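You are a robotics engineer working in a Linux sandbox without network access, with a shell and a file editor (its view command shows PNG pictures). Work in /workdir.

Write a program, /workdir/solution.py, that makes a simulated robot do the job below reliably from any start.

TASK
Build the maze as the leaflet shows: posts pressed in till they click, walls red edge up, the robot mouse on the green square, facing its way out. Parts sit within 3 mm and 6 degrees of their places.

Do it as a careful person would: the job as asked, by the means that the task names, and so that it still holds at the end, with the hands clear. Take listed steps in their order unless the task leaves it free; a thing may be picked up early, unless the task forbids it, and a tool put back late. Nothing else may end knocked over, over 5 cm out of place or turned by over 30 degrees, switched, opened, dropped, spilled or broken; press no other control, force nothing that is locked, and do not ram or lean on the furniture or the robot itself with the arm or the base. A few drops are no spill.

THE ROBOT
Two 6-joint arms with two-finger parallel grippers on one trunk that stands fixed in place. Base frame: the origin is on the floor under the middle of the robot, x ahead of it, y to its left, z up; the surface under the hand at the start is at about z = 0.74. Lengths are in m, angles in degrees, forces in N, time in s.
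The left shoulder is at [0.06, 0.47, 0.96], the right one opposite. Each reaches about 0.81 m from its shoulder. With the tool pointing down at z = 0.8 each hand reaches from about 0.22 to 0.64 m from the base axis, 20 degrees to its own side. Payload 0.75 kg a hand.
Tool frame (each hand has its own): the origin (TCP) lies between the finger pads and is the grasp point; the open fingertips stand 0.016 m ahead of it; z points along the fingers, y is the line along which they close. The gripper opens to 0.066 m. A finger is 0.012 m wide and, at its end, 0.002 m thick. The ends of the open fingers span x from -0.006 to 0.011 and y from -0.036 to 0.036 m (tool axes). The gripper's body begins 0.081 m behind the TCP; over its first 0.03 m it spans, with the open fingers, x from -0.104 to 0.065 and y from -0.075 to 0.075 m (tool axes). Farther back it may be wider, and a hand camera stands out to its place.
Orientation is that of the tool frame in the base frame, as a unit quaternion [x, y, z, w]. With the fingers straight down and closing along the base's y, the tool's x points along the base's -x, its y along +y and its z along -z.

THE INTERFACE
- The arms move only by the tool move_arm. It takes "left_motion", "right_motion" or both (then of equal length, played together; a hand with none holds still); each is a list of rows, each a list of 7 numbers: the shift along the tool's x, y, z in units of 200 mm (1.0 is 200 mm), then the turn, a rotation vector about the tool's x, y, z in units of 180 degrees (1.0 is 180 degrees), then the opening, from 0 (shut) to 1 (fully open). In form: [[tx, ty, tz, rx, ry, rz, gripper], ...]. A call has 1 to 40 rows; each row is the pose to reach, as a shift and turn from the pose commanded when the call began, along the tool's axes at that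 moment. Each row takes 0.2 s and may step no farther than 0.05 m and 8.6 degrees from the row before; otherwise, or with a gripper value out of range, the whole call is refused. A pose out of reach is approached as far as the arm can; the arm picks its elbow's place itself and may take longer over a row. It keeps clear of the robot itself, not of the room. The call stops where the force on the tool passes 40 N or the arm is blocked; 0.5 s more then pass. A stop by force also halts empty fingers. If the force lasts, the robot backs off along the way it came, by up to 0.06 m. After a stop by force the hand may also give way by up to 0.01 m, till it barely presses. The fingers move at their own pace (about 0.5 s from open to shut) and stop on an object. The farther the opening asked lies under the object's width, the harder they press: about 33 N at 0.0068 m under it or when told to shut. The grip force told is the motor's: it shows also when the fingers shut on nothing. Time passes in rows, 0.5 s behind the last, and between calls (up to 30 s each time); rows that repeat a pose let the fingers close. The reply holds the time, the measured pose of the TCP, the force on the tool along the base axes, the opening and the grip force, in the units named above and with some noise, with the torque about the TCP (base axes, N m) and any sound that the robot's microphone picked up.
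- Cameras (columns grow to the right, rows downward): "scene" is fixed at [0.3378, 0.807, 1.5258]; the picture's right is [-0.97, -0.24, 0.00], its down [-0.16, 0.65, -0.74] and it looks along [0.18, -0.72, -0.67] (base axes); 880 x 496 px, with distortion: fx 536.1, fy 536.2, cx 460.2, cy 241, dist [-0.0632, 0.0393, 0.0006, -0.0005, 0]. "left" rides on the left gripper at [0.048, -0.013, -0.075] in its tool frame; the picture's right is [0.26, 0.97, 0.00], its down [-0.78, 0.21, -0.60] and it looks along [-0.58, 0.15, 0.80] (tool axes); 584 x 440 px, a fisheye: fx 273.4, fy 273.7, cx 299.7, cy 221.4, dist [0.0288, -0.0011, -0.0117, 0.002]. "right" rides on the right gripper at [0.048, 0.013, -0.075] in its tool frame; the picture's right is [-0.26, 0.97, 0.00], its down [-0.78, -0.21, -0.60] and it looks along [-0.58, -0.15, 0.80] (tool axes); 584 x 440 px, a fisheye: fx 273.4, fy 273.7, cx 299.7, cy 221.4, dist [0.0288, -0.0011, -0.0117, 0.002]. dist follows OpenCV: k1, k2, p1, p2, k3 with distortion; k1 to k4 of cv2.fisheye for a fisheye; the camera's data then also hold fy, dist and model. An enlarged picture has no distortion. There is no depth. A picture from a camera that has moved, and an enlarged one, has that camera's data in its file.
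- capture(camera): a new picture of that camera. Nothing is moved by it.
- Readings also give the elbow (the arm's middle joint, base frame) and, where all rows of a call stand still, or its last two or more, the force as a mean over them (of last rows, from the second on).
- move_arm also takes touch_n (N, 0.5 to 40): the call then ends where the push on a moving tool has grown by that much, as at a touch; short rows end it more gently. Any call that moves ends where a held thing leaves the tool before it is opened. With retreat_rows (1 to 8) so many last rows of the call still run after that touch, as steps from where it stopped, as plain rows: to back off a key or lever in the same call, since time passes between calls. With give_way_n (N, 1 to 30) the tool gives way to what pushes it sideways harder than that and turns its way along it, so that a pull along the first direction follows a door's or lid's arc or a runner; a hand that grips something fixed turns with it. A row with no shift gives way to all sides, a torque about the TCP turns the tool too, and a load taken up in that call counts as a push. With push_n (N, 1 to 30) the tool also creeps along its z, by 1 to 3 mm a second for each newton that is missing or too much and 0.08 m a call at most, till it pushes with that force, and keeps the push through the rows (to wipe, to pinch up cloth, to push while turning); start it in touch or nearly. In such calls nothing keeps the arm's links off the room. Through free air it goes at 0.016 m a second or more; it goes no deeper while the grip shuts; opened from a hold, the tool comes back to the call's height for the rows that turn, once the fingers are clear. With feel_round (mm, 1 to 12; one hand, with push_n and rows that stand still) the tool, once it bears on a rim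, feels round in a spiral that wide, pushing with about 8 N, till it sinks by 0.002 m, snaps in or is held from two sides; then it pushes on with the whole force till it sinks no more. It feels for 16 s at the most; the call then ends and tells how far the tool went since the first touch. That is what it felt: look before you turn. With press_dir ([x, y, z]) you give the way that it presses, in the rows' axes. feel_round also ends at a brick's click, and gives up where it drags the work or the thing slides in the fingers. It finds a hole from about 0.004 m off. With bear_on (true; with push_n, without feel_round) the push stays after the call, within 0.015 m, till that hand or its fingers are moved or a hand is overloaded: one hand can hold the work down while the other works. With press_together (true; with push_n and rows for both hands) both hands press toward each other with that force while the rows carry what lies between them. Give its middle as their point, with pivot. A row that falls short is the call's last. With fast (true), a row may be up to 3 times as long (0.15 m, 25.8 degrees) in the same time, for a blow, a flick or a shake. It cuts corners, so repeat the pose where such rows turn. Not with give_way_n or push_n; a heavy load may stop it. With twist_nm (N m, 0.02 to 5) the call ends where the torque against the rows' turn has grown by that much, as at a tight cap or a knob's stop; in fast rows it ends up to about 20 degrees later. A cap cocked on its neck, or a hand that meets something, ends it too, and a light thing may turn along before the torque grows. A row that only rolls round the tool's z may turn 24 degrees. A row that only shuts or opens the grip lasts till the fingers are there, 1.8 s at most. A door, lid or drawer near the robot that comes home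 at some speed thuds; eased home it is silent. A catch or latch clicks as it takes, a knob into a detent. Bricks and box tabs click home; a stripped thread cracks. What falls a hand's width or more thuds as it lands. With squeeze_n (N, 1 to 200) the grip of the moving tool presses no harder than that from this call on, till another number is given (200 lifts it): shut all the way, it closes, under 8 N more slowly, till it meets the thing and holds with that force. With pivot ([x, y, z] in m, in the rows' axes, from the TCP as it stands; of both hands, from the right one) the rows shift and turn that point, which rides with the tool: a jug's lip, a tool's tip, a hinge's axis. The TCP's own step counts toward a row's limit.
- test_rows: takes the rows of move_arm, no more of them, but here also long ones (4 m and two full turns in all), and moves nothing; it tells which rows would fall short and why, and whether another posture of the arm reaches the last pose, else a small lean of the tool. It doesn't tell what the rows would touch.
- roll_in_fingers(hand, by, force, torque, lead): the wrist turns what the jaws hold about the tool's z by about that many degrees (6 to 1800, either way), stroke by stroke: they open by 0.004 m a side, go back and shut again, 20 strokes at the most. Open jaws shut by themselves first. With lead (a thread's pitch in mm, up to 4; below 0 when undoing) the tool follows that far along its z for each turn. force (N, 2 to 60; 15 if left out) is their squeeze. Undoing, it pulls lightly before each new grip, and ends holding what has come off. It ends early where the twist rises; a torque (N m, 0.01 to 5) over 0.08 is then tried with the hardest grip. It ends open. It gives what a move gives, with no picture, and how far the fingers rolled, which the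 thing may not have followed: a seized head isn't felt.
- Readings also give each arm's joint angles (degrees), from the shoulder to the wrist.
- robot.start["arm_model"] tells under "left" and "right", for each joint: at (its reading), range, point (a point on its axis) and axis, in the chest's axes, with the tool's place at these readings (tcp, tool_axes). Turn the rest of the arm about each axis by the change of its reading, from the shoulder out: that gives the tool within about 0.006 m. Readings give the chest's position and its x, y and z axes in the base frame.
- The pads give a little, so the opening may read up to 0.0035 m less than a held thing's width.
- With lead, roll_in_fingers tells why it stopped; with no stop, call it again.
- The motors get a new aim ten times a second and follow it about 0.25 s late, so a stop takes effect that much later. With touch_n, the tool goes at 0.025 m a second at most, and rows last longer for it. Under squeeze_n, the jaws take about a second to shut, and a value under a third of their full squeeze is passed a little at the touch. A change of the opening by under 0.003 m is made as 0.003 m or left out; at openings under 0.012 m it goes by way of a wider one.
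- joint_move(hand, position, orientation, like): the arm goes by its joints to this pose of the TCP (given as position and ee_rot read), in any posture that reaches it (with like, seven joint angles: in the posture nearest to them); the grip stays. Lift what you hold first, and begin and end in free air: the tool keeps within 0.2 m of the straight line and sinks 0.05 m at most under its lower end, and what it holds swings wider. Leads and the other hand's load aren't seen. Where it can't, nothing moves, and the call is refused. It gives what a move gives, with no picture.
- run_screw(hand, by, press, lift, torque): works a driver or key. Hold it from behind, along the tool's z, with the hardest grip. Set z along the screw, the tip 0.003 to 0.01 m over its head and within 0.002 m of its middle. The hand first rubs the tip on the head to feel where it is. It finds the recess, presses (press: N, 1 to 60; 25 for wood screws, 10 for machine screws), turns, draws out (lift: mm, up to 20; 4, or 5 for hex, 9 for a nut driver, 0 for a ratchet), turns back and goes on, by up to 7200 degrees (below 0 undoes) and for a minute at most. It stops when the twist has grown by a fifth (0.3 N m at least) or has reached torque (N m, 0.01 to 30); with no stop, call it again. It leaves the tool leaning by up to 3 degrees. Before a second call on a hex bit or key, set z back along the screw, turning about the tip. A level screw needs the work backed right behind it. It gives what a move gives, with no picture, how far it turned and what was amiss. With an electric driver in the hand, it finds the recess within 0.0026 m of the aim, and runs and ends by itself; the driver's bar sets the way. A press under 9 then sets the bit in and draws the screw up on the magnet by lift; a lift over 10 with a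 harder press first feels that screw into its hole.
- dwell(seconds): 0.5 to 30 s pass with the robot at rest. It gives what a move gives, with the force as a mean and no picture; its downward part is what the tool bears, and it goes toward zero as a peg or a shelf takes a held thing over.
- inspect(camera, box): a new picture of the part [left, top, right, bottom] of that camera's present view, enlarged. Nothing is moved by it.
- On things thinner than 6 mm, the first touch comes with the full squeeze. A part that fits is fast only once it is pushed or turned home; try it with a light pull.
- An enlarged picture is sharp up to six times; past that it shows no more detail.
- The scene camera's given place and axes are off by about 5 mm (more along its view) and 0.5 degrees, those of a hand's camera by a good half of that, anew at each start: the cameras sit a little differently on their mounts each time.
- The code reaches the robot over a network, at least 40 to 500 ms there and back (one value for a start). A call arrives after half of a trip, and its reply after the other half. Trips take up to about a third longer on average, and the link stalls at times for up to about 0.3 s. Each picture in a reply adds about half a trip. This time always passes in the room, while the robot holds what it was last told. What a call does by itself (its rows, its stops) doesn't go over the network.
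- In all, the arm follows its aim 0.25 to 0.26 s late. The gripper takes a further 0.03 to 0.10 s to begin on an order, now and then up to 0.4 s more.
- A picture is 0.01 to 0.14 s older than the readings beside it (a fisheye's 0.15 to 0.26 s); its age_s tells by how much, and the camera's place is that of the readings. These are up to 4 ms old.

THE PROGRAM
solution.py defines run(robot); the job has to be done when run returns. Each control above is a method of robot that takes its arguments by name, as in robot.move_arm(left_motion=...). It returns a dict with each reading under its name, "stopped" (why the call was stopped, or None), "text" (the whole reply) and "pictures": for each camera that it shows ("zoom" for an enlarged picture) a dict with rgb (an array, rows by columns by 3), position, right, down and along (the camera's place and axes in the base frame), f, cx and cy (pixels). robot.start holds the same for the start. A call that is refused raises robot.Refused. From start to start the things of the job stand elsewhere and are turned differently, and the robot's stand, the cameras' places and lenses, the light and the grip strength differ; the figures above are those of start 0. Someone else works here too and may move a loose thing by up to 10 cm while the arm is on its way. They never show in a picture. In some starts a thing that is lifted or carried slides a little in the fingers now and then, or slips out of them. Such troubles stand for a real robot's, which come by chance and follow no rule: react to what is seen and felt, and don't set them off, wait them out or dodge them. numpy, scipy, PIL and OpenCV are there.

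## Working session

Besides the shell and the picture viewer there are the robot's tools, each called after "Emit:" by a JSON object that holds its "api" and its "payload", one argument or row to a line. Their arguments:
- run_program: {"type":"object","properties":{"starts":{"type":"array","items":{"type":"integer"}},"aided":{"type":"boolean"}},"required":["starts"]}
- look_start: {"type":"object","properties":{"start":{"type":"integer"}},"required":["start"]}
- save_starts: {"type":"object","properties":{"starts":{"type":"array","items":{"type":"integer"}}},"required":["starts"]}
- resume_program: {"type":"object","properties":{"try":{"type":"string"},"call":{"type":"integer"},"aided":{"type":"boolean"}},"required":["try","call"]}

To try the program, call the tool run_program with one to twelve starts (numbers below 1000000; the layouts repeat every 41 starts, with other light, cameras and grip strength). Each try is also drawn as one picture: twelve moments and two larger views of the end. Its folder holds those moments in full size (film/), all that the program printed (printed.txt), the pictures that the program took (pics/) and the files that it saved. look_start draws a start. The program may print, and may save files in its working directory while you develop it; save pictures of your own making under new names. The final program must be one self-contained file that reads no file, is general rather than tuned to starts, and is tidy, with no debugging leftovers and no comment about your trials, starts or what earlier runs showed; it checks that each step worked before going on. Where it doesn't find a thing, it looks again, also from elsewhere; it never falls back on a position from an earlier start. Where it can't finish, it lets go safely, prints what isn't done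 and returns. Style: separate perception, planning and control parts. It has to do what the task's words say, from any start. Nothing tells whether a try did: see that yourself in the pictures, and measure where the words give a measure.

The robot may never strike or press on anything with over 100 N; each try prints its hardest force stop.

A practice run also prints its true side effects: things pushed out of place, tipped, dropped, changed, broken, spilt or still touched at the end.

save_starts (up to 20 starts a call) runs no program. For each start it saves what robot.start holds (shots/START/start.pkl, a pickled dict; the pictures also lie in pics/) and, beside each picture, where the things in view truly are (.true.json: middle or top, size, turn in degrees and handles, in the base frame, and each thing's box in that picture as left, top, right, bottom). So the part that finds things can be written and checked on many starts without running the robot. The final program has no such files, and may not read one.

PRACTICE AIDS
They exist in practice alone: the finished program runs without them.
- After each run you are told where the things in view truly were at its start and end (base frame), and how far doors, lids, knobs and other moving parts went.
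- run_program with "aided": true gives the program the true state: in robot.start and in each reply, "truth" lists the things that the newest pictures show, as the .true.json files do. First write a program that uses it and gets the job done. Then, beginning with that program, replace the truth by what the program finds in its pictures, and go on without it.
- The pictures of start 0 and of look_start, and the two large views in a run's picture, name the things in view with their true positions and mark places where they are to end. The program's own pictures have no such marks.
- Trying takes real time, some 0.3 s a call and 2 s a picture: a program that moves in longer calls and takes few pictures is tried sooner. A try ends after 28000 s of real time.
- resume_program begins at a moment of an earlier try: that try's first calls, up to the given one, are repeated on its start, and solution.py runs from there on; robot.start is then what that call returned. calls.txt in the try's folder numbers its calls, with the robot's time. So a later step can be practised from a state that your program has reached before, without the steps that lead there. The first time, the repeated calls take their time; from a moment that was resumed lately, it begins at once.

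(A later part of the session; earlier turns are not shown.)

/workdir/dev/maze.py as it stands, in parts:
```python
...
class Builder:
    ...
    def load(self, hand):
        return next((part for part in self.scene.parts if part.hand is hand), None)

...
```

```bash
cd /workdir; cat src/60_job.py; cat dev/hooks.py dev/build.py
```

```text
# ----------------------------------------------------------------------------
# The job
# ----------------------------------------------------------------------------

CALIBRATION_POSES = [((-.12, .12, .16), -40, 10), ((-.1, .1, .13), -5, 20), ((-.08, .1, .13), -80, 25),
                     ((-.08, .05, .12), -85, 50), ((-.04, .04, .12), -40, 50), ((-.04, .1, .12), 0, 45),
                     ((-.12, .1, .11), -20, -10), ((-.06, .14, .12), -110, 10), ((-.1, .05, .11), -45, 25)]
LOOKOUTS = [(0, 0.3), (0.15, 0.32), (0.15, -0.29), (0, -0.29), (-0.16, -0.27), (-0.16, 0.3), (-0.22, 0), (0, 0)]


class Builder:
    """Carries out the leaflet's steps and checks each of them."""

    def __init__(self, robot):
        self.robot, self.scene = robot, Scene()
        self.hands = left, right = [Hand(robot, name) for name in ("left", "right")]
        left.other, right.other = right, left

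    # Getting ready

    def prepare(self):
        first = {hand: (hand.q, View(self.robot.start["pictures"][hand.name])) for hand in self.hands}
        for hand in self.hands:
            hand.jump(hand.chain.forward(hand.home)[0])
        for hand in self.hands:
            self.calibrate(hand, *first[hand])
            self.park(hand)
        self.scene.fixtures.append(box((-400, 215), (-700, 700), (0, 855)).at(self.hands[0].model.base))
        self.meetings = meeting_poses([(-0.16, 0, 0.1)])

    def calibrate(self, hand, q, view):
        """Find the board, then learn the arm's errors by looking at it from many sides."""
        fits = []
        for board in guess_board(view, 0.74):
            for view.pose in scattered(inv(board) @ view.told, [6 * MM] * 3 + [1 * DEG] * 3, 4):
                fits.append(register([view], RIM_SOLIDS, 0.03, 0.1, (16, 16, 10, 6, 3)))
        fit = max(fits, key=lambda fit: fit.agree)
        trace('first', fit.agree, fit.seen)  # dbg
        base = upright((0, 0, 0), yaw_of(fit.pose @ inv(view.told)))
        base[:3, 3] = fit.pose[:3, 3] - (base @ view.told)[:3, 3]
        hand.model.restart(base)
        hand.model.add(q, fit)
        for position, heading, lean in CALIBRATION_POSES:
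            tool = tool_pose(np.array(position) * [1, hand.side, 1], hand.side * heading * DEG, lean * DEG)
            self.go(hand, hand.solve(tool)[0], rest=3)
            whole = hand.picture()
            fit = register([whole], RIM_SOLIDS, 0.02, 0.1, (16, 10, 6, 3))
            middle = hand.picture(apply(hand.tool, PINCH))
            whole.pose = middle.pose = fit.pose
            fit = register([whole, middle], RIM_SOLIDS, 0.02, 0.1, (4, 3))
            trace('cal', fit.agree, fit.seen, gap6(fit.pose, hand.model.camera(hand.q))[:3] / MM)  # dbg
            if fit.share > 0.5:
                hand.model.add(hand.q, fit)
        m = hand.model; trace('calib', m.offsets / DEG, m.values[6:9] / MM, m.values[9:12] / DEG, log6(inv(m.base))[:3] / MM, log6(inv(m.base))[3:] / DEG)  # dbg

    def survey(self):
        """Look over the table until every part is accounted for."""
        for heading in (None, 1, -1):
            for x, y in LOOKOUTS:
                if not self.scene.missing():
                    return
                hand, point = self.hands[y < 0], np.array([x, y, 0.0])
                q = way_to_see(hand, point, 0.26, self.obstacles(hand), heading)
                if q is not None:
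                    self.park(hand.other)
                    self.go(hand, q, rest=3)
                    trace('survey', x, y)  # dbg
                    self.scene.discover(hand.picture(point), point)

    # Moving about

    def load(self, hand):
        return next((part for part in self.scene.parts if part.hand is hand), None)

    def obstacles(self, hand, without=None):
        other = hand.other
        near = other.shape.solids(other.tool, other.opening) if other.model.sightings else []
        return self.scene.solids(without or self.load(hand)) + near

    def way(self, hand, q):
        part = self.load(hand)
        return way_there(hand, q, self.obstacles(hand), apply(part.held, part.kind.points) if part else None)

    def go(self, hand, q, rest=0):
        hand.travel(self.way(hand, q), rest=rest)

    def reach(self, hand, tool, rest=0):
        """Go to a pose, ending with an onward move."""
        q = hand.model.inverse(tool[None])[0]
        if not np.isfinite(q).all():
            raise Trouble(f"the {hand.name} hand does not reach so far")
        q = np.clip(q, hand.low, hand.high)
        hand.travel(self.way(hand, q - ONWARD) + [q], rest=rest)

    def hover(self, hand, tool, height, rest=3):
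        """Go to where the way down to a pose begins."""
        inward = -(3 * MM + SLANT * height) * hand.bearings(tool[:3, 3])[0]
        self.reach(hand, pose(inward) @ raised(tool, height), rest)

    def park(self, hand):
        if np.abs(hand.q - hand.home).max() > 10 * DEG:
            self.go(hand, hand.home)

    # Looking closely

    def locate(self, hand, part):
        """Fit the part's pose anew from where the hand is."""
        kind = part.kind
        view = hand.picture(apply(part.pose, kind.middle), 140 if kind is WALL else 90)
        if part.hand:
            view.blinds += part.hand.shape.solids(part.hand.tool, part.hand.width)
        spread = np.repeat([3 * MM, 3 * DEG], 3) if part.hand else RESTING
        fit = fit_part(kind, view, scattered(part.pose, 0.4 * spread, 8), spread, self.scene.solids(part), 4 * MM)
        keep('locate', (vdump(view), kind.name, part.pose, fit.pose))  # dbg
        trace('locate', kind.name, fit.agree, fit.seen, fit.pose[:3, 3] / MM, 'moved', gap6(fit.pose, part.pose) / [MM, MM, MM, DEG, DEG, DEG], true_gap(self.robot, kind, fit.pose))  # dbg
        return fit

    def examine(self, hand, part):
        """See how the part sits in the fingers, and where the hand is over the board."""
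        view = hand.picture((apply(hand.tool, PINCH) + apply(hand.tool @ part.held, np.zeros(3))) / 2)
        fingers = hand.shape.solids(np.eye(4), hand.width)[:2]
        fit = held_part(part.kind, view, hand.model.mount, fingers, part.held)
        keep('held', (vdump(view), part.kind.name, hand.tool @ part.held, hand.tool @ fit.pose))  # dbg
        slip = gap6(fit.pose, part.held) / [MM, MM, MM, DEG, DEG, DEG]  # dbg
        if convincing(fit):
            part.held = fit.pose
        board = register([view], self.scene.solids(), 1.5 * MM, 0.4 * DEG, (8, 5, 3))
        shift = gap6(board.pose, view.pose)[:3] / MM  # dbg
        if board.agree > 40 and board.share > 0.5:
            hand.model.add(hand.q, board)
        part.pose = hand.tool @ part.held
        trace('examine', fit.agree, fit.seen, 'slip', slip, 'board', board.agree, board.seen, shift, 'at', part.pose[:3, 3] / MM, true_gap(self.robot, part.kind, part.pose))  # dbg
        return convincing(fit)

    # Handling

    def take(self, hand, part, tool, opening, grasp, width):
        """Pick up a part that stands or lies somewhere."""
        self.park(hand.other)
        hand.opening = opening
        planned = inv(part.pose) @ tool
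        top = apply(part.pose, part.kind.points)[:, 2].max()
        height = top + 20 * MM + abs(tool[2, 1]) * opening / 2 - apply(tool, PINCH)[2]
        self.hover(hand, tool, height)
        fit = self.locate(hand, part)
        if not convincing(fit):
            part.pose = None
            raise Trouble(f"the {part.kind.name} is no longer there")
        part.pose = fit.pose
        tool = part.pose @ planned
        if np.linalg.norm(gap6(tool, hand.tool)[3:]) > 2.5 * DEG:
            self.hover(hand, tool, height, rest=1)
        hand.descend(PINCH, apply(tool, PINCH), 1 * MM)
        self.clasp(hand, part, grasp, width)
        hand.draw(PINCH, [5 * MM, 13 * MM] if part.kind.pegged else [10 * MM])
        hand.glide(raised(hand.tool, 35 * MM), rest=2)
        self.examine(hand, part)

    def clasp(self, hand, part, grasp, width):
        tool = hand.tool  # dbg
        hand.grip(0.0)
        trace('clasp', hand.width / MM, width / MM, hand.force, gap6(hand.tool, tool)[:3] / MM)  # dbg
        if hand.width < 0.5 * width:
            raise Trouble(f"the {hand.name} hand missed the {part.kind.name}")
        part.hand, part.held, part.width = hand, inv(grasp), width

    def put(self, hand, part, place, stop, opening):
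        """Lower the part into its place and let go.  Returns False if it has to be planned anew."""
        foot = -part.kind.peg * EZ
        end, axis = apply(stop, foot), stop[:3, 2]
        depth = place.pose[2, 3] + place.entry - stop[2, 3]
        mouth = end + depth * axis
        out, side, _ = hand.bearings(mouth)
        self.park(hand.other)
        before = part.held
        for aside in np.array([0, 0, 1, -1, 0, 2, -2]) * MM:
            self.hover(hand, pose(depth * axis - 3 * MM * out) @ stop @ inv(part.held), 15 * MM)
            self.examine(hand, part)
            slip = gap6(part.held, before)
            if np.linalg.norm(slip[:3]) > 4 * MM or np.linalg.norm(slip[3:]) > 5 * DEG:
                return False
            trace(' twist', gap6(stop, part.pose)[3:] / DEG)  # dbg
            if np.linalg.norm(gap6(stop, part.pose)[3:]) > 2 * DEG:
                continue
            point = apply(part.held, foot)
            if not place.entry:
                hand.descend(point, mouth + 1 * MM * EZ, 0.6 * MM)
                break
            hand.descend(point, mouth - 3 * MM * out + aside * side + 1 * MM * EZ, 0.7 * MM)
            if hand.feel_in(point, mouth + aside * side) and hand.sink(point, end[2], 8 * MM) < 4 * MM:
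                break
            hand.draw(point, np.arange(5 * MM, mouth[2] + 9 * MM - apply(hand.tool, point)[2], 7 * MM))
        else:
            raise Trouble(f"the {part.kind.name} does not go in")
        part.pose = place.pose @ min(part.kind.twins, key=lambda twin: np.linalg.norm(gap6(place.pose @ twin, stop)[3:]))
        self.release(hand, part, opening)
        hand.draw(PINCH, [12 * MM])
        hand.glide(raised(hand.tool, 30 * MM), rest=3)
        return True

    def release(self, hand, part, opening):
        tool = hand.tool
        hand.grip(opening)
        trace('release', gap6(hand.tool, tool)[:3] / MM)  # dbg
        part.hand = None

    def press(self, part):
        """Press a post home with the shut fingertips."""
        top = apply(part.pose, (HEIGHT + 1.5 * MM) * EZ)
        hand, tool = way_to_press(self.hands, top, self.scene.solids(part))
        self.park(hand.other)
        hand.opening = 0.0
        self.hover(hand, tool, 15 * MM, rest=1)
        hand.descend(FINGERTIP, top + 1.5 * MM * EZ, 1 * MM)
        hand.sink(FINGERTIP, top[2] - 1.5 * MM, 3 * MM)
        q, hand.clicked = hand.q, False
        trace(' touch', (apply(hand.tool, FINGERTIP) - top) / MM, hand.force)  # dbg
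        for force in range(6, 37, 5):
            hand.push(FINGERTIP, -force * EZ, q)
            trace(' push', force, (apply(hand.tool, FINGERTIP) - top) / MM, hand.force, hand.clicked)  # dbg
            if hand.clicked or hand.force[2] > 32:
                break
        hand.push(FINGERTIP, -1 * EZ, q)
        hand.glide(raised(hand.tool, 30 * MM))
        return hand.clicked

    def hand_over(self, giver, part, T, grasp, width):
        taker = giver.other
        self.park(taker)
        self.reach(giver, T @ inv(part.held), rest=3)
        self.examine(giver, part)
        taker.opening = width + 2 * GAP
        self.reach(taker, part.pose @ grasp @ pose(-HOVER * EZ), rest=3)
        fit = self.locate(taker, part)
        if not convincing(fit):
            raise Trouble(f"the {taker.name} hand does not see the {part.kind.name}")
        part.pose = fit.pose
        tool = part.pose @ grasp
        if np.linalg.norm(gap6(tool, taker.tool)[3:]) > 2.5 * DEG:
            self.reach(taker, tool @ pose(-HOVER * EZ))
        axis = tool[:3, 2]
        for back, across in ((25 * MM, 2 * MM), (12 * MM, 1.5 * MM), (0, 1.2 * MM)):
            taker.settle(PINCH, apply(tool, PINCH) - back * axis, across + 0.1 * back)
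        opening = part.width + 2 * GAP
        self.clasp(taker, part, grasp, width)
        giver.grip(opening)
        giver.glide(giver.tool @ pose(-HOVER * EZ))
        self.park(giver)
        self.examine(taker, part)

    # The leaflet's steps

    def relays(self, kind, goal):
        if kind is POST:
            taken = [part.pose[:3, 3] for part in self.scene.parts if part.built] + [goal.pose[:3, 3]]
            return [hole(grid(*point), POST) for point in POST_HOLES
                    if np.linalg.norm(taken - grid(*point), axis=1).min() > 20 * MM]
        if kind is BEACON:
            return []
        return [Place(upright((-0.21, 0, TABLE), yaw * DEG)) for yaw in range(0, 360 // len(kind.twins), 15)]

    def install(self, kind, goal):
        """Bring a part of the kind to the goal."""
        part = None
        for _ in range(14):
            if self.scene.missing():
                self.survey()
            spares = [part] if part else [p for p in self.scene.parts if p.kind is kind and not p.built]
            route = Route(self.hands, kind, goal, self.relays(kind, goal), self.meetings, self.scene.solids(part))
            if not part or not part.hand:
                pairs = [(hand, spare) for spare in spares for hand in self.hands]
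                choices = [(hand, ways_to_take(hand, kind, spare.pose, self.scene.solids(spare), not kind.pegged))
                           for hand, spare in pairs]
                n, k = route.pick(choices)
                (hand, part), options = pairs[n], choices[n][1]
                part.pose = options.parts[k]
                trace('== TAKE', kind.name, part.pose[:3, 3] / MM, describe(hand, options.tools[k]), apply(kind.grasps[k], PINCH) / MM, 'skew', np.linalg.norm(gap6(options.tools[k], part.pose @ kind.grasps[k])[3:]) / DEG, 'cost', options.costs[k])  # dbg
                self.take(hand, part, options.tools[k], options.openings[k], kind.grasps[k], kind.widths[k])
                checkpoint(self, 'taken')  # dbg
                route.solids = self.scene.solids(part)
            hand, grasp = part.hand, inv(part.held)
            cost, place, stop, opening = route.put(hand, grasp, part.width)
            if not np.isfinite(cost):
                cost, T, new, width = route.handover(hand, grasp, part.width, 1)
                if T is None:
                    raise Trouble("no way")
                trace('== HANDOVER', cost, describe(hand, T @ grasp), describe(hand.other, T @ new))  # dbg
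                self.hand_over(hand, part, T, new, width)
                continue
            trace('== PUT', kind.name, 'goal' if place is goal else 'relay', stop[:3, 3] / MM, describe(hand, stop @ grasp), 'cost', cost)  # dbg
            hand.clicked = False
            if self.put(hand, part, place, stop, opening):
                fit = self.locate(hand, part)
                if place is goal:
                    if kind is POST and not hand.clicked:
                        self.press(part)
                    part.built = True
                    return
        raise Trouble(f"the {kind.name} could not be put in place")

    def build(self):
        steps = ([(POST, hole(grid(*point), POST)) for point in POST_HOLES]
                 + [(WALL, slots(wall_place(*ends))) for ends in WALL_LINES]
                 + [(BEACON, hole(grid(*GOLD_CELL), BEACON)), (MOUSE, Place(pose(grid(*GREEN_CELL))))])
        for kind, goal in steps[sum(part.built for part in self.scene.parts):]:
            self.install(kind, goal)
            checkpoint(self, 'built')  # dbg
        for hand in self.hands:
            self.park(hand)


def run(robot):
    builder = Builder(robot)
    builder.prepare()
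    checkpoint(builder, 'prepared')  # dbg
    builder.survey()
    checkpoint(builder, 'surveyed')  # dbg
    builder.build()
import pickle, os, time
np.set_printoptions(suppress=True,precision=2,linewidth=200)
_S={'f':None,'n':0,'pic':0,'t':None,'clock':0}
def trace(*a):
    if _S['t'] is None: return
    print(f"[{_S['n']} p{_S['pic']}]",*[f'{x:.2f}' if isinstance(x,float) else x for x in a],file=_S['t'],flush=True)
def keep(name,obj):
    if _S['f']: pickle.dump(('keep',name,obj),_S['f']);_S['f'].flush()
def vdump(v):
    return dict(pic=v.pic,pose=v.pose,blinds=[b.corners for b in v.blinds])
_vi=View.__init__
def _vi2(s,p): _vi(s,p);s.pic=p.get('n')
View.__init__=_vi2
class Log:
    def __init__(s,robot):
        s.r=robot;s.start=robot.start;s.Refused=robot.Refused;_S['f']=open('log.pkl','wb');_S['t']=open('trace.txt','w');s.put('start',{},robot.start)
    def put(s,name,kw,r):
        d=dict(r)
        for k,v in d.get('pictures',{}).items():
            if name!='start': _S['pic']+=1
            v['n']=_S['pic']
        if 'pictures' in d: d['pictures']={k:{a:b for a,b in v.items() if a!='rgb'} for k,v in d['pictures'].items()}
        pickle.dump((name,kw,d),_S['f']);_S['f'].flush()
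        if 'truth' in r: s.truth=r['truth']
        if name!='start':
            ex=[l for l in r.get('text','').split('\n') if not l.startswith(('clock','left_','right_','chest','left joints','right joints')) and 'times; it has' not in l and l.strip()]
            if name in('capture',): ex=[]
            if ex or r.get('stopped'): trace('TEXT',name,r.get('stopped'),ex)
    def __getattr__(s,name):
        def f(**kw):
            r=getattr(s.r,name)(**kw);_S['n']+=1;s.put(name,kw,r);return r
        return f
def loadlog(d):
    out=[]
    with open(d+'/log.pkl','rb') as f:
        while True:
            try: out.append(pickle.load(f))
            except EOFError: return out
def picfiles(d):
    import glob
    return [None]+[f for f in sorted(glob.glob(d+'/pics/*.png'),key=lambda f:int(f.split('/')[-1].split('_')[0])) if not f.split('/')[-1].startswith('000_')]
def loadview(d,n,T=None,blinds=()):
    import json
    f=picfiles(d)[n];p=json.load(open(f[:-4]+'.json'));p['rgb']=cv2.imread(f)[:,:,::-1].copy();p['n']=n;v=View(p)
    if T is not None: v.pose=T
    v.blinds=[Solid(b) for b in blinds]
    return v
def stash(name,hands,extra=None):
    out={}
    for h in hands:
        d={k:v for k,v in h.__dict__.items() if k not in('robot','reply','chain','model','friction','lens')}
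        m=dict(h.model.__dict__);m.pop('chain');m['sightings']=[(q,f.__dict__) for q,f in m['sightings']]
        out[h.name]=(d,h.chain.__dict__,m,h.friction.__dict__,h.lens.__dict__)
    pickle.dump((out,extra),open(f'/workdir/dev/state_{name}.pkl','wb'));print('stash',name,'at call',_S['n'])
def unstash(name,robot):
    out,extra=pickle.load(open(f'/workdir/dev/state_{name}.pkl','rb'));hs=[]
    def mk(c,d): o=c.__new__(c);o.__dict__.update(d);return o
    for n in('left','right'):
        d,c,m,f,l=out[n];h=mk(Hand,d);h.robot=robot;h.chain=mk(Chain,c);h.friction=mk(Friction,f);h.lens=mk(Lens,l)
        h.model=mk(Calibration,m);h.model.chain=h.chain;h.model.sightings=[(q,mk(Fit,f)) for q,f in m['sightings']];hs.append(h)
    return hs[0],hs[1],extra

def describe(h,T):
    q=h.model.inverse(T[None])[0]/DEG;z=T[:3,2]
    return f"{h.name[0]} lean {np.degrees(np.arctan2(-T[2,0],-T[2,2])):.0f} hd {np.degrees(np.arctan2(z[1],z[0])):.0f} roll {np.degrees(np.arcsin(T[2,1])):.0f} J2 {q[1]:.0f} J4 {q[3]:.0f} J5 {q[4]:.0f}"
_NAMES={'post':'maze post','wall':'maze wall','beacon':'goal beacon','mouse':'robot mouse'}
def true_gap(robot,kind,T):
    c=[t for t in getattr(robot,'__dict__',{}).get('truth',[]) if t['name']==_NAMES[kind.name]]
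    if not c: return ''
    m=apply(T,kind.middle)+[0.56,0,0.752];t=min(c,key=lambda t:np.linalg.norm(t['centre']-m))
    return f"TRUE d {np.round((t['centre']-m)/MM,1)} dyaw {wrap(t['yaw']*DEG+(kind.name=='mouse')*90*DEG-yaw_of(T),2*np.pi/len(kind.twins))/DEG:.1f} tilt {t['tilt']}/{tilt_of(T)/DEG:.1f}"
import io,copyreg
class _P(pickle.Pickler):
    def persistent_id(s,o):
        if isinstance(o,Log): return ('robot',)
        if isinstance(o,Kind): return ('kind',o.name)
        if isinstance(o,type) and globals().get(o.__name__) is o and o.__module__==Log.__module__: return ('class',o.__name__)
def checkpoint(b,tag):
    for h in b.hands: h.reply=None
    n=_S['n']+_S.get('base',0)
    with open(f'state_{n}.pkl','wb') as f: _P(f).dump((n,b))
    trace('CHECKPOINT',tag,n)
def restore(robot,path):
    class U(pickle.Unpickler):
        def persistent_load(s,p):
            if p[0]=='robot': return robot
            if p[0]=='kind': return next(k for k in KINDS if k.name==p[1])
            return globals()[p[1]]
    n,b=U(open(path,'rb')).load();_S['base']=n
    for h in b.hands:
        h.shape=Shape(h.side)
        if not hasattr(h.friction,'offset'): h.friction=Friction(h.chain)
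    return b
import sys,glob,re
# build.py final | dev | testfile
src=''.join(open(f).read() for f in sorted(glob.glob('/workdir/src/[0-9]*.py')))
mode=sys.argv[1]
open('/workdir/dev/maze.py','w').write(src+'\n'+open('/workdir/dev/hooks.py').read())
if mode=='final':
    src=''.join(l for l in src.splitlines(True) if not l.rstrip().endswith('# dbg'))
else:
    src+='\n'+open('/workdir/dev/hooks.py').read()
    if mode!='dev': src+='\n'+open(mode).read()
    src+='\n_run=run\ndef run(robot):\n    _run(Log(robot))\n'
open('/workdir/solution.py','w').write(src)
```

```bash
cd /workdir; ls; ls dev shots shots/5 shots/5/pics runs | head -200; cat dev/ov.py dev/lay.py dev/f1.py dev/show.sh
```

```text
dev
pics
runs
shots
solution.py
src
start0
dev:
__pycache__
a2.py
a3.py
a4.py
build.py
cal.pkl
common.py
e1.py
e10.py
e11.py
e12.py
e13.py
e14.py
e2.py
e3.py
e4.py
e5.py
e6.py
e7.py
e8.py
e9.py
eng.py
f1.py
f2.py
f3.py
hooks.py
kit.py
lay.py
leaf.py
m1.py
m2.py
m3.py
m4.py
m5.py
m6.py
m7.py
maze.py
mont.py
ov.py
p1.py
p2.py
p3.py
sheet.py
show.sh
state_cal0.pkl
state_mouse.pkl
state_post0.pkl
state_post1.pkl
state_post2.pkl
state_wall0.pkl
t1.py
t2.py
t3.py
t4.py
t5.py
t6.py
t7.py
t8.py
t9.py
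util.py
v1.py

runs:
002_start1
003_start0
004_start1
004_start11
004_start12
004_start15
004_start16
004_start2
004_start5
004_start6
004_start7
004_start8
005_start0
006_start0
006_start2
007_start0
007_start2
008_start0
009_start0
010_start0
011_start0
012_start0
013_start0
014_start0
015_start0
016_start0
017_start0
018_start3
019_start0
020_start0
021_start0
022_start0
023_start0
024_start0
025_start0
026_start0
027_start0
028_start0
029_start0
030_start0
031_start0
032_start0
033_start0
034_start0
035_start0
036_start0
037_start0
038_start0
039_start0
040_start0
041_start0
042_start0
043_start0
044_start0
045_start0
046_start0
047_start1
047_start2
047_start3
047_start4
047_start5
047_start6

shots:
0
1
10
100
101
11
12
13
14
15
16
17
18
19
2
3
4
41
42
43
44
45
46
47
48
49
5
50
51
52
53
54
55
56
57
58
59
6
60
7
8
82
83
84
85
86
87
88
89
9
90
91
92
93
94
95
96
97
98
99

shots/5:
pics
start.pkl

shots/5/pics:
000_left.json
000_left.png
000_left.true.json
000_right.json
000_right.png
000_right.true.json
import sys;sys.path.insert(0,'/workdir/dev')
from maze import *
import glob
def rundir(n): return sorted(glob.glob(f'/workdir/runs/{int(n):03d}_*'))[0]
def views_of(d,hands):
    "all hand views with calibrated pose"
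    lg=loadlog(d);pf=picfiles(d);out=[];last=None
    n=sum(1 for x in lg if x[0] in('capture','inspect'));off=len(pf)-1-n;k=0
    for name,kw,r in lg:
        if name in('capture','inspect'):
            k+=1;v=loadview(d,k+off);v.cam=kw['camera'];v.last=last
            if v.cam in hands:
                h=hands[v.cam];q=np.radians(last[f'{v.cam}_joint angles'])[JOINTS]
                q=h.chain.angles(v.told@inv(h.model.told_mount),q,0.03*DEG);v.pose=h.model.camera(q);v.tool=h.model.tool(q);v.q=q
            out.append(v)
        elif name!='keep' and 'left_position' in r: last=r
    return out
def poly(im,v,pts,col=(0,255,0),closed=True):
    uv=v.pixels(np.array(pts))[0];cv2.polylines(im,[np.round(uv*8).astype(np.int32)],closed,col,1,cv2.LINE_AA,3)
def img(v,g=0.7): return np.clip(255*(v.image/255)**g,0,255).astype(np.uint8)[:,:,::-1].copy()
def dots(im,v,pts,col=(0,255,0)):
    for u in v.pixels(np.array(pts))[0]: cv2.circle(im,tuple(int(x) for x in np.round(u*8)),8,col,-1,cv2.LINE_AA,3)
def save(ims,cols=3):
    H=max(i.shape[0] for i in ims);Wd=max(i.shape[1] for i in ims);ims=[np.pad(i,((0,H-i.shape[0]),(0,Wd-i.shape[1]),(0,0))) for i in ims]
    while len(ims)%cols: ims.append(ims[0]*0)
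    cv2.imwrite('/workdir/pics/sheet.png',np.vstack([np.hstack(ims[j:j+cols]) for j in range(0,len(ims),cols)]))
exec(open('/workdir/dev/util.py').read())
def crop(im,c,r,k): c=np.round(c).astype(int);p=np.pad(im,((r,r),(r,r),(0,0)));return cv2.resize(p[c[1]:c[1]+2*r,c[0]:c[0]+2*r],None,fx=k,fy=k,interpolation=cv2.INTER_CUBIC)
def overlay(v,T,E,S,centre,r=110,k=4,reach=3,g=0.7):
    c=np.round(v.pixels(np.array([centre]))[0][0]);im=crop(img(v,g),c,r,k);e=moved(T,E)
    vis=~hidden(e[:,:3],v.pose[:3,3],placed(T,S)+v.blinds);idx,pl,nr,n=find_edges(v,e,placed(T,S),reach)
    f=lambda u:tuple(int(x) for x in np.round(((u-c+r+0.5)*k-0.5)*8))
    for u in v.pixels(e[vis,:3])[0]: cv2.circle(im,f(u),12,(0,255,0),-1,cv2.LINE_AA,3)
    for u in pl: cv2.circle(im,f(u),10,(255,0,255),-1,cv2.LINE_AA,3)
    return im
exec(open('/workdir/dev/ov.py').read())
import json
def truth_of(s):
    out=[]
    for c in('scene','left','right'):
        d=json.load(open(f'/workdir/shots/{s}/pics/000_{c}.true.json'))
        for t in (d if isinstance(d,list) else d['things']):
            if not any(o['name']==t['name'] and np.allclose(o['centre'],t['centre'],atol=.003) for o in out): out.append(t)
    return out
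if __name__=='__main__':
  for s in range(20):
    T=truth_of(s)
    print(s,' '.join(f"({t['centre'][0]*1000:.0f},{t['centre'][1]*1000:.0f},{t['yaw']:.0f})" for t in sorted(T,key=lambda t:(t['name'],t['centre'][0])) if t['name'] in('maze wall','robot mouse','leaflet')),[t['size'] for t in T if t['name']=='leaflet'])
  class Rb: pass
  L,R,_=unstash('cal0',Rb())
  for h in(L,R): print(h.chain.low/DEG,h.chain.high/DEG,h.low/DEG,h.high/DEG,h.q/DEG)
import sys; sys.path.insert(0,'dev')
from maze import *
L=loadlog(sys.argv[1])
n=0
prev={}
for rec in L:
    if rec[0]=='keep' and rec[1]=='move':
        name,qb,qa,aims,band,force,free,off,row,w=rec[2]
        if int(sys.argv[2])<=n<=int(sys.argv[3]):
            da=(aims[-1]-prev.get(name,aims[0]))/DEG
            f=lambda v,p=2:' '.join(f'{x:5.{p}f}' for x in v)
            I=[0,1,2,4]
            print(f'{n:3d}{name[0]} r{len(aims):<2d} da[{f(da[I])}] dq[{f((qa-qb)[I]/DEG)}] lead[{f((aims[-1]-qa)[I]/DEG)}] state[{f(((aims[-1]-qa-band[0])/band[1])[I],1)}] rot {np.abs(row[3:6]).max()*180:.3f}')
        prev[name]=aims[-1]
    elif rec[0] not in('keep','start'): n+=1
#!/bin/bash
# show.sh RUNNUMBER NPICS [COLS SIZE]
d=$(ls -d /workdir/runs/$1_* | head -1)
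cut -c1-260 $d/trace.txt | tail -${LINES_MAX:-70}
if [ "$2" -gt 0 ]; then python3 /workdir/dev/sheet.py $d ${3:-3} ${4:-500} $(ls $d/pics/*.png | xargs -n1 basename | cut -d_ -f1 | sort -n | tail -$2); fi
```

```bash
cd /workdir; cat > dev/g1.py <<'E'
import cv2,numpy as np,sys
S=list(range(20))+list(range(41,61))+list(range(82,102))
cam=sys.argv[1]
ims=[]
for s in S:
    im=cv2.imread(f'/workdir/shots/{s}/pics/000_{cam}.png');im=cv2.resize(im,(196,int(196*im.shape[0]/im.shape[1])),interpolation=cv2.INTER_AREA)
    cv2.putText(im,str(s),(3,14),0,0.5,(0,255,255),1);ims.append(im)
cv2.imwrite('/workdir/pics/sheet.png',np.vstack([np.hstack(ims[i:i+10]) for i in range(0,60,10)]))
E
python3 dev/g1.py left
```

```text
(no output)
```

View /workdir/pics/sheet.png

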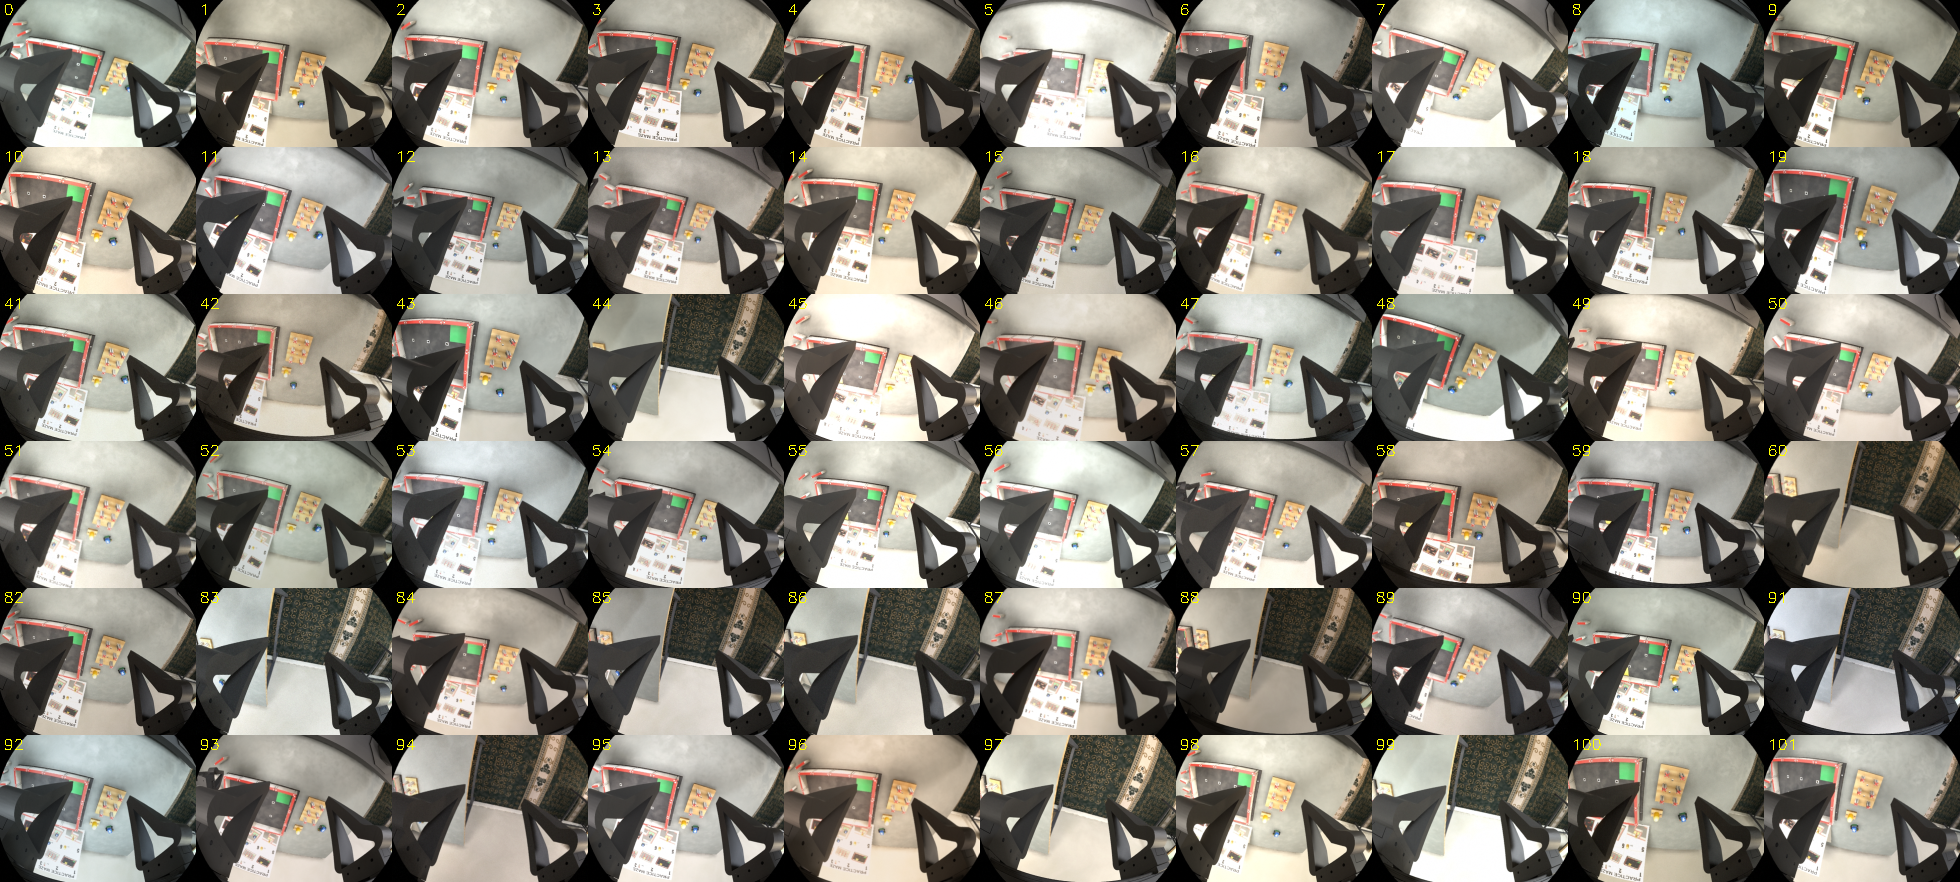

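```bash
cd /workdir; python3 dev/g1.py scene; cp pics/sheet.png pics/sheet2.png; python3 dev/g1.py right; cat > dev/g2.py <<'E'
import pickle,numpy as np
np.set_printoptions(suppress=True,precision=2,linewidth=200)
S=list(range(20))+list(range(41,61))+list(range(82,102))
for s in S:
    d=pickle.load(open(f'/workdir/shots/{s}/start.pkl','rb'))
    print(s,np.array(d['left_position']),np.array(d['left_joint angles']).round(0),np.array(d['right_position']),np.array(d['right_joint angles']).round(0),np.array(d['pictures']['scene']['position']))
E
python3 dev/g2.py
```

```text
0 [0.31 0.16 1.06] [50.  8.  0. 80.  0. 93. 50.] [ 0.34 -0.08  1.  ] [54. 27.  0. 63.  0. 92. 54.] [0.34 0.81 1.53]
1 [0.36 0.22 0.99] [40.  8.  0. 93.  0. 80. 40.] [ 0.28 -0.08  1.05] [61. 19.  0. 66.  0. 96. 60.] [0.2  0.57 1.66]
2 [0.37 0.2  1.03] [41. 11.  0. 82.  0. 89. 41.] [ 0.4  -0.13  0.97] [45. 26.  0. 71.  0. 84. 45.] [-0.01  0.94  2.27]
3 [0.37 0.2  1.04] [41. 11.  0. 80.  0. 90. 41.] [ 0.34 -0.1   1.  ] [53. 22.  0. 72.  0. 87. 53.] [-0.09  0.97  2.18]
4 [0.34 0.24 1.03] [39.  2.  0. 93.  0. 86. 39.] [ 0.33 -0.13  1.02] [52. 16.  0. 77.  0. 89. 51.] [-0.4   1.15  1.97]
5 [0.3  0.18 1.09] [50.  4.  0. 79.  0. 98. 50.] [ 0.28 -0.09  1.07] [ 61.  18.   0.  64.   0. 100.  60.] [0.01 0.94 2.24]
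6 [0.39 0.27 1.03] [31.  5.  0. 89.  0. 87. 31.] [ 0.33 -0.12  1.02] [52. 18.  0. 73.  0. 90. 52.] [0.11 0.51 1.68]
7 [0.32 0.16 1.06] [50.  9.  0. 78.  0. 94. 50.] [ 0.26 -0.12  1.07] [60. 10.  0. 75.  0. 96. 60.] [0.2  0.69 1.42]
8 [0.35 0.23 1.05] [40.  5.  0. 87.  0. 90. 40.] [ 0.27 -0.11  1.08] [60. 12.  0. 70.  0. 99. 60.] [0.16 0.5  1.64]
9 [0.37 0.2  1.01] [41. 11.  0. 86.  0. 84. 41.] [ 0.34 -0.1   1.04] [53. 23.  0. 62.  0. 96. 53.] [-0.13  0.84  1.7 ]
10 [0.4  0.22 1.  ] [37. 13.  0. 84.  0. 84. 37.] [ 0.33 -0.12  1.04] [52. 18.  0. 69.  0. 94. 52.] [0.04 0.79 1.84]
11 [0.36 0.21 1.05] [40.  7.  0. 83.  0. 91. 40.] [ 0.39 -0.14  0.97] [45. 23.  0. 76.  0. 83. 44.] [ 0.22 -0.48  1.7 ]
12 [0.31 0.17 1.09] [50.  7.  0. 76.  0. 98. 50.] [ 0.38 -0.16  0.97] [44. 20.  0. 81.  0. 81. 43.] [ 0.13 -0.44  1.63]
13 [0.31 0.17 1.1 ] [ 50.   7.   0.  74.  -0. 100.  50.] [ 0.33 -0.13  1.  ] [52. 16.  0. 79.  0. 86. 52.] [-0.41  1.49  2.24]
14 [0.36 0.21 1.05] [41.  9.  0. 81.  0. 91. 41.] [ 0.34 -0.11  1.02] [53. 20.  0. 70.  0. 92. 52.] [-0.72  1.26  2.22]
15 [0.31 0.17 1.08] [50.  8.  0. 77.  0. 97. 50.] [ 0.33 -0.13  0.99] [52. 17.  0. 81.  0. 84. 52.] [0.17 0.71 1.41]
16 [0.34 0.24 1.03] [39.  1.  0. 94.  0. 86. 39.] [ 0.28 -0.08  1.05] [61. 18.  0. 68.  0. 95. 60.] [0.16 0.52 1.67]
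17 [0.37 0.2  1.02] [41. 10.  0. 84.  0. 87. 41.] [ 0.32 -0.14  1.01] [51. 14.  0. 82.  0. 86. 51.] [-0.06  1.05  2.12]
18 [0.35 0.23 1.07] [40.  4.  0. 84.  0. 94. 39.] [ 0.34 -0.11  1.04] [53. 21.  0. 66.  0. 95. 52.] [0.16 0.77 1.91]
19 [0.42 0.23 1.  ] [34. 16.  0. 80.  0. 85. 34.] [ 0.33 -0.12  1.04] [52. 18.  0. 70.  0. 93. 52.] [-0.2   1.03  2.02]
41 [0.36 0.22 1.02] [40.  7.  0. 89.  0. 85. 40.] [ 0.34 -0.08  1.  ] [54. 27.  0. 64.  0. 91. 54.] [0.24 0.87 1.4 ]
42 [0.38 0.27 1.06] [32.  5.  0. 84.  0. 93. 32.] [ 0.28 -0.08  1.08] [ 61.  20.   0.  59.   0. 103.  60.] [-0.06  0.57  2.  ]
43 [0.42 0.25 0.99] [32. 15.  0. 83.  0. 84. 31.] [ 0.34 -0.1   1.01] [53. 22.  0. 69.  0. 90. 53.] [-0.4   0.93  2.08]
44 [0.31 0.73 0.99] [-47.   3.   0. 100.  -0.  79. -47.] [ 0.33 -0.11  1.01] [52. 19.  0. 74.  0. 88. 52.] [-0.07  0.75  1.65]
45 [0.32 0.15 1.04] [51. 12.  0. 79.  0. 91. 51.] [ 0.33 -0.13  1.04] [52. 15.  0. 74.  0. 93. 51.] [ 0.09 -0.46  1.72]
46 [0.37 0.2  0.99] [42. 12.  0. 88.  0. 81. 41.] [ 0.33 -0.13  1.04] [52. 15.  0. 75.  0. 92. 51.] [-0.1   0.72  1.83]
47 [0.35 0.23 1.06] [40.  5.  0. 85.  0. 91. 40.] [ 0.34 -0.09  0.97] [54. 26.  0. 72.  0. 84. 54.] [ 0.15 -0.47  1.71]
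48 [0.37 0.2  1.02] [42. 11.  0. 83.  0. 86. 41.] [ 0.4  -0.12  0.97] [46. 29.  0. 67.  0. 86. 46.] [0.21 0.54 1.59]
49 [0.3  0.18 1.09] [50.  5.  0. 78.  0. 99. 50.] [ 0.33 -0.11  1.01] [52. 19.  0. 73.  0. 89. 52.] [ 0.17 -0.47  1.68]
50 [0.31 0.17 1.06] [50.  8.  0. 81.  0. 92. 50.] [ 0.27 -0.1   1.08] [ 60.  14.   0.  67.   0. 100.  60.] [0.2  0.73 1.44]
51 [0.35 0.23 1.  ] [40.  5.  0. 95.  0. 82. 40.] [ 0.34 -0.09  0.97] [53. 24.  0. 74.  0. 83. 53.] [-0.2   0.81  1.65]
52 [0.36 0.22 1.06] [40.  6.  0. 82.  0. 93. 40.] [ 0.27 -0.1   1.08] [60. 14.  0. 69.  0. 99. 60.] [-0.11  1.13  2.1 ]
53 [0.36 0.21 1.02] [41. 10.  0. 86.  0. 86. 41.] [ 0.32 -0.14  1.02] [51. 13.  0. 82.  0. 87. 51.] [0.24 0.75 1.89]
54 [0.32 0.14 1.05] [51. 13.  0. 75.  0. 93. 51.] [ 0.4  -0.12  0.97] [46. 28.  0. 68.  0. 85. 46.] [0.19 0.69 1.46]
55 [0.31 0.17 1.1 ] [ 50.   8.   0.  73.   0. 100.  50.] [ 0.27 -0.1   1.05] [60. 15.  0. 71.  0. 95. 60.] [0.1  0.64 1.46]
56 [0.32 0.16 1.04] [51. 10.  0. 80.  0. 91. 50.] [ 0.27 -0.09  1.08] [ 60.  16.   0.  65.   0. 100.  60.] [-0.03  1.07  2.1 ]
57 [0.3  0.18 1.09] [50.  5.  0. 78.  0. 98. 50.] [ 0.35 -0.07  0.99] [54. 29.  0. 62.  0. 90. 54.] [0.05 0.93 1.74]
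58 [0.36 0.22 1.  ] [40.  8.  0. 92.  0. 81. 40.] [ 0.34 -0.1   1.03] [53. 21.  0. 67.  0. 93. 52.] [0.01 0.63 1.95]
59 [0.36 0.22 1.02] [40.  7.  0. 89.  0. 85. 40.] [ 0.34 -0.08  0.97] [54. 26.  0. 71.  0. 84. 53.] [ 0.15 -0.43  1.66]
60 [0.3  0.74 1.06] [-48.   2.   0.  88.  -0.  92. -47.] [ 0.34 -0.11  1.  ] [53. 20.  0. 74.  0. 87. 52.] [-0.57  1.74  2.29]
82 [0.35 0.23 1.04] [40.  4.  0. 88.  0. 89. 40.] [ 0.33 -0.13  1.03] [52. 15.  0. 76.  0. 90. 51.] [0.08 0.82 1.95]
83 [0.3  0.74 0.98] [-49.   3.   0. 101.  -0.  77. -49.] [ 0.28 -0.07  1.06] [61. 21.  0. 62.  0. 98. 61.] [-0.06  0.68  1.77]
84 [0.3  0.18 1.06] [50.  4.  0. 84.  0. 93. 50.] [ 0.34 -0.08  1.  ] [54. 26.  0. 66.  0. 90. 54.] [0.03 0.47 1.65]
85 [0.31 0.74 1.06] [-47.   2.   0.  88.  -0.  92. -47.] [ 0.34 -0.1   0.97] [53. 23.  0. 75.  0. 83. 53.] [0.02 0.79 1.68]
86 [0.3  0.74 1.01] [-49.   2.   0.  98.  -0.  82. -49.] [ 0.34 -0.08  1.  ] [54. 26.  0. 64.  0. 90. 54.] [ 0.11 -0.38  1.83]
87 [0.35 0.22 1.07] [40.  6.  0. 80.  0. 95. 40.] [ 0.33 -0.12  1.02] [52. 17.  0. 74.  0. 90. 52.] [-0.01  0.65  1.92]
88 [0.29 0.75 1.07] [-50.   2.   0.  85.  -0.  94. -50.] [ 0.34 -0.07  1.  ] [55. 29.  0. 59.  0. 93. 54.] [0.19 0.96 1.66]
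89 [0.31 0.17 1.07] [50.  6.  0. 80.  0. 95. 50.] [ 0.28 -0.08  1.06] [61. 19.  0. 65.  0. 97. 60.] [0.1  0.95 1.63]
90 [0.32 0.16 1.06] [50. 10.  0. 77.  0. 94. 50.] [ 0.34 -0.09  1.02] [54. 25.  0. 62.  0. 94. 53.] [0.22 0.62 1.56]
91 [0.29 0.75 1.  ] [-50.   2.   0.  98.  -0.  81. -50.] [ 0.27 -0.1   1.07] [60. 14.  0. 69.  0. 98. 60.] [0.06 0.9  1.66]
92 [0.36 0.22 1.03] [40.  7.  0. 87.  0. 88. 40.] [ 0.33 -0.11  1.02] [52. 19.  0. 71.  0. 91. 52.] [-0.3   0.9   2.12]
93 [0.31 0.16 1.07] [50.  8.  0. 77.  0. 95. 50.] [ 0.34 -0.07  0.97] [54. 28.  0. 67.  0. 86. 54.] [0.29 0.8  1.45]
94 [0.3  0.74 1.06] [-48.   2.   0.  88.  -0.  92. -48.] [ 0.28 -0.08  1.08] [ 61.  18.   0.  62.   0. 101.  60.] [-0.03  1.31  2.26]
95 [0.36 0.21 1.03] [40.  8.  0. 86.  0. 87. 40.] [ 0.34 -0.09  0.97] [53. 24.  0. 74.  0. 83. 53.] [-0.25  0.68  2.28]
96 [0.36 0.21 1.02] [41.  8.  0. 87.  0. 86. 40.] [ 0.33 -0.12  1.02] [52. 17.  0. 75.  0. 89. 52.] [ 0.19 -0.46  1.68]
97 [0.3  0.74 0.99] [-49.   3.   0. 100.  -0.  78. -49.] [ 0.28 -0.08  1.05] [61. 19.  0. 66.  0. 96. 61.] [-0.05  0.74  1.7 ]
98 [0.38 0.27 1.05] [32.  5.  0. 86.  0. 90. 32.] [ 0.34 -0.09  1.03] [54. 24.  0. 62.  0. 95. 53.] [0.32 0.8  1.43]
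99 [0.3  0.74 0.98] [-47.   3.   0. 101.  -0.  77. -47.] [ 0.28 -0.07  1.05] [61. 21.  0. 63.  0. 97. 61.] [0.28 1.   1.57]
100 [0.43 0.27 0.99] [29. 14.  0. 85. -0. 83. 29.] [ 0.27 -0.11  1.08] [60. 12.  0. 72.  0. 98. 60.] [0.15 0.51 1.64]
101 [0.42 0.28 1.02] [28. 10.  0. 84.  0. 87. 28.] [ 0.27 -0.11  1.07] [60. 11.  0. 74.  0. 96. 60.] [0.12 0.81 1.81]
```

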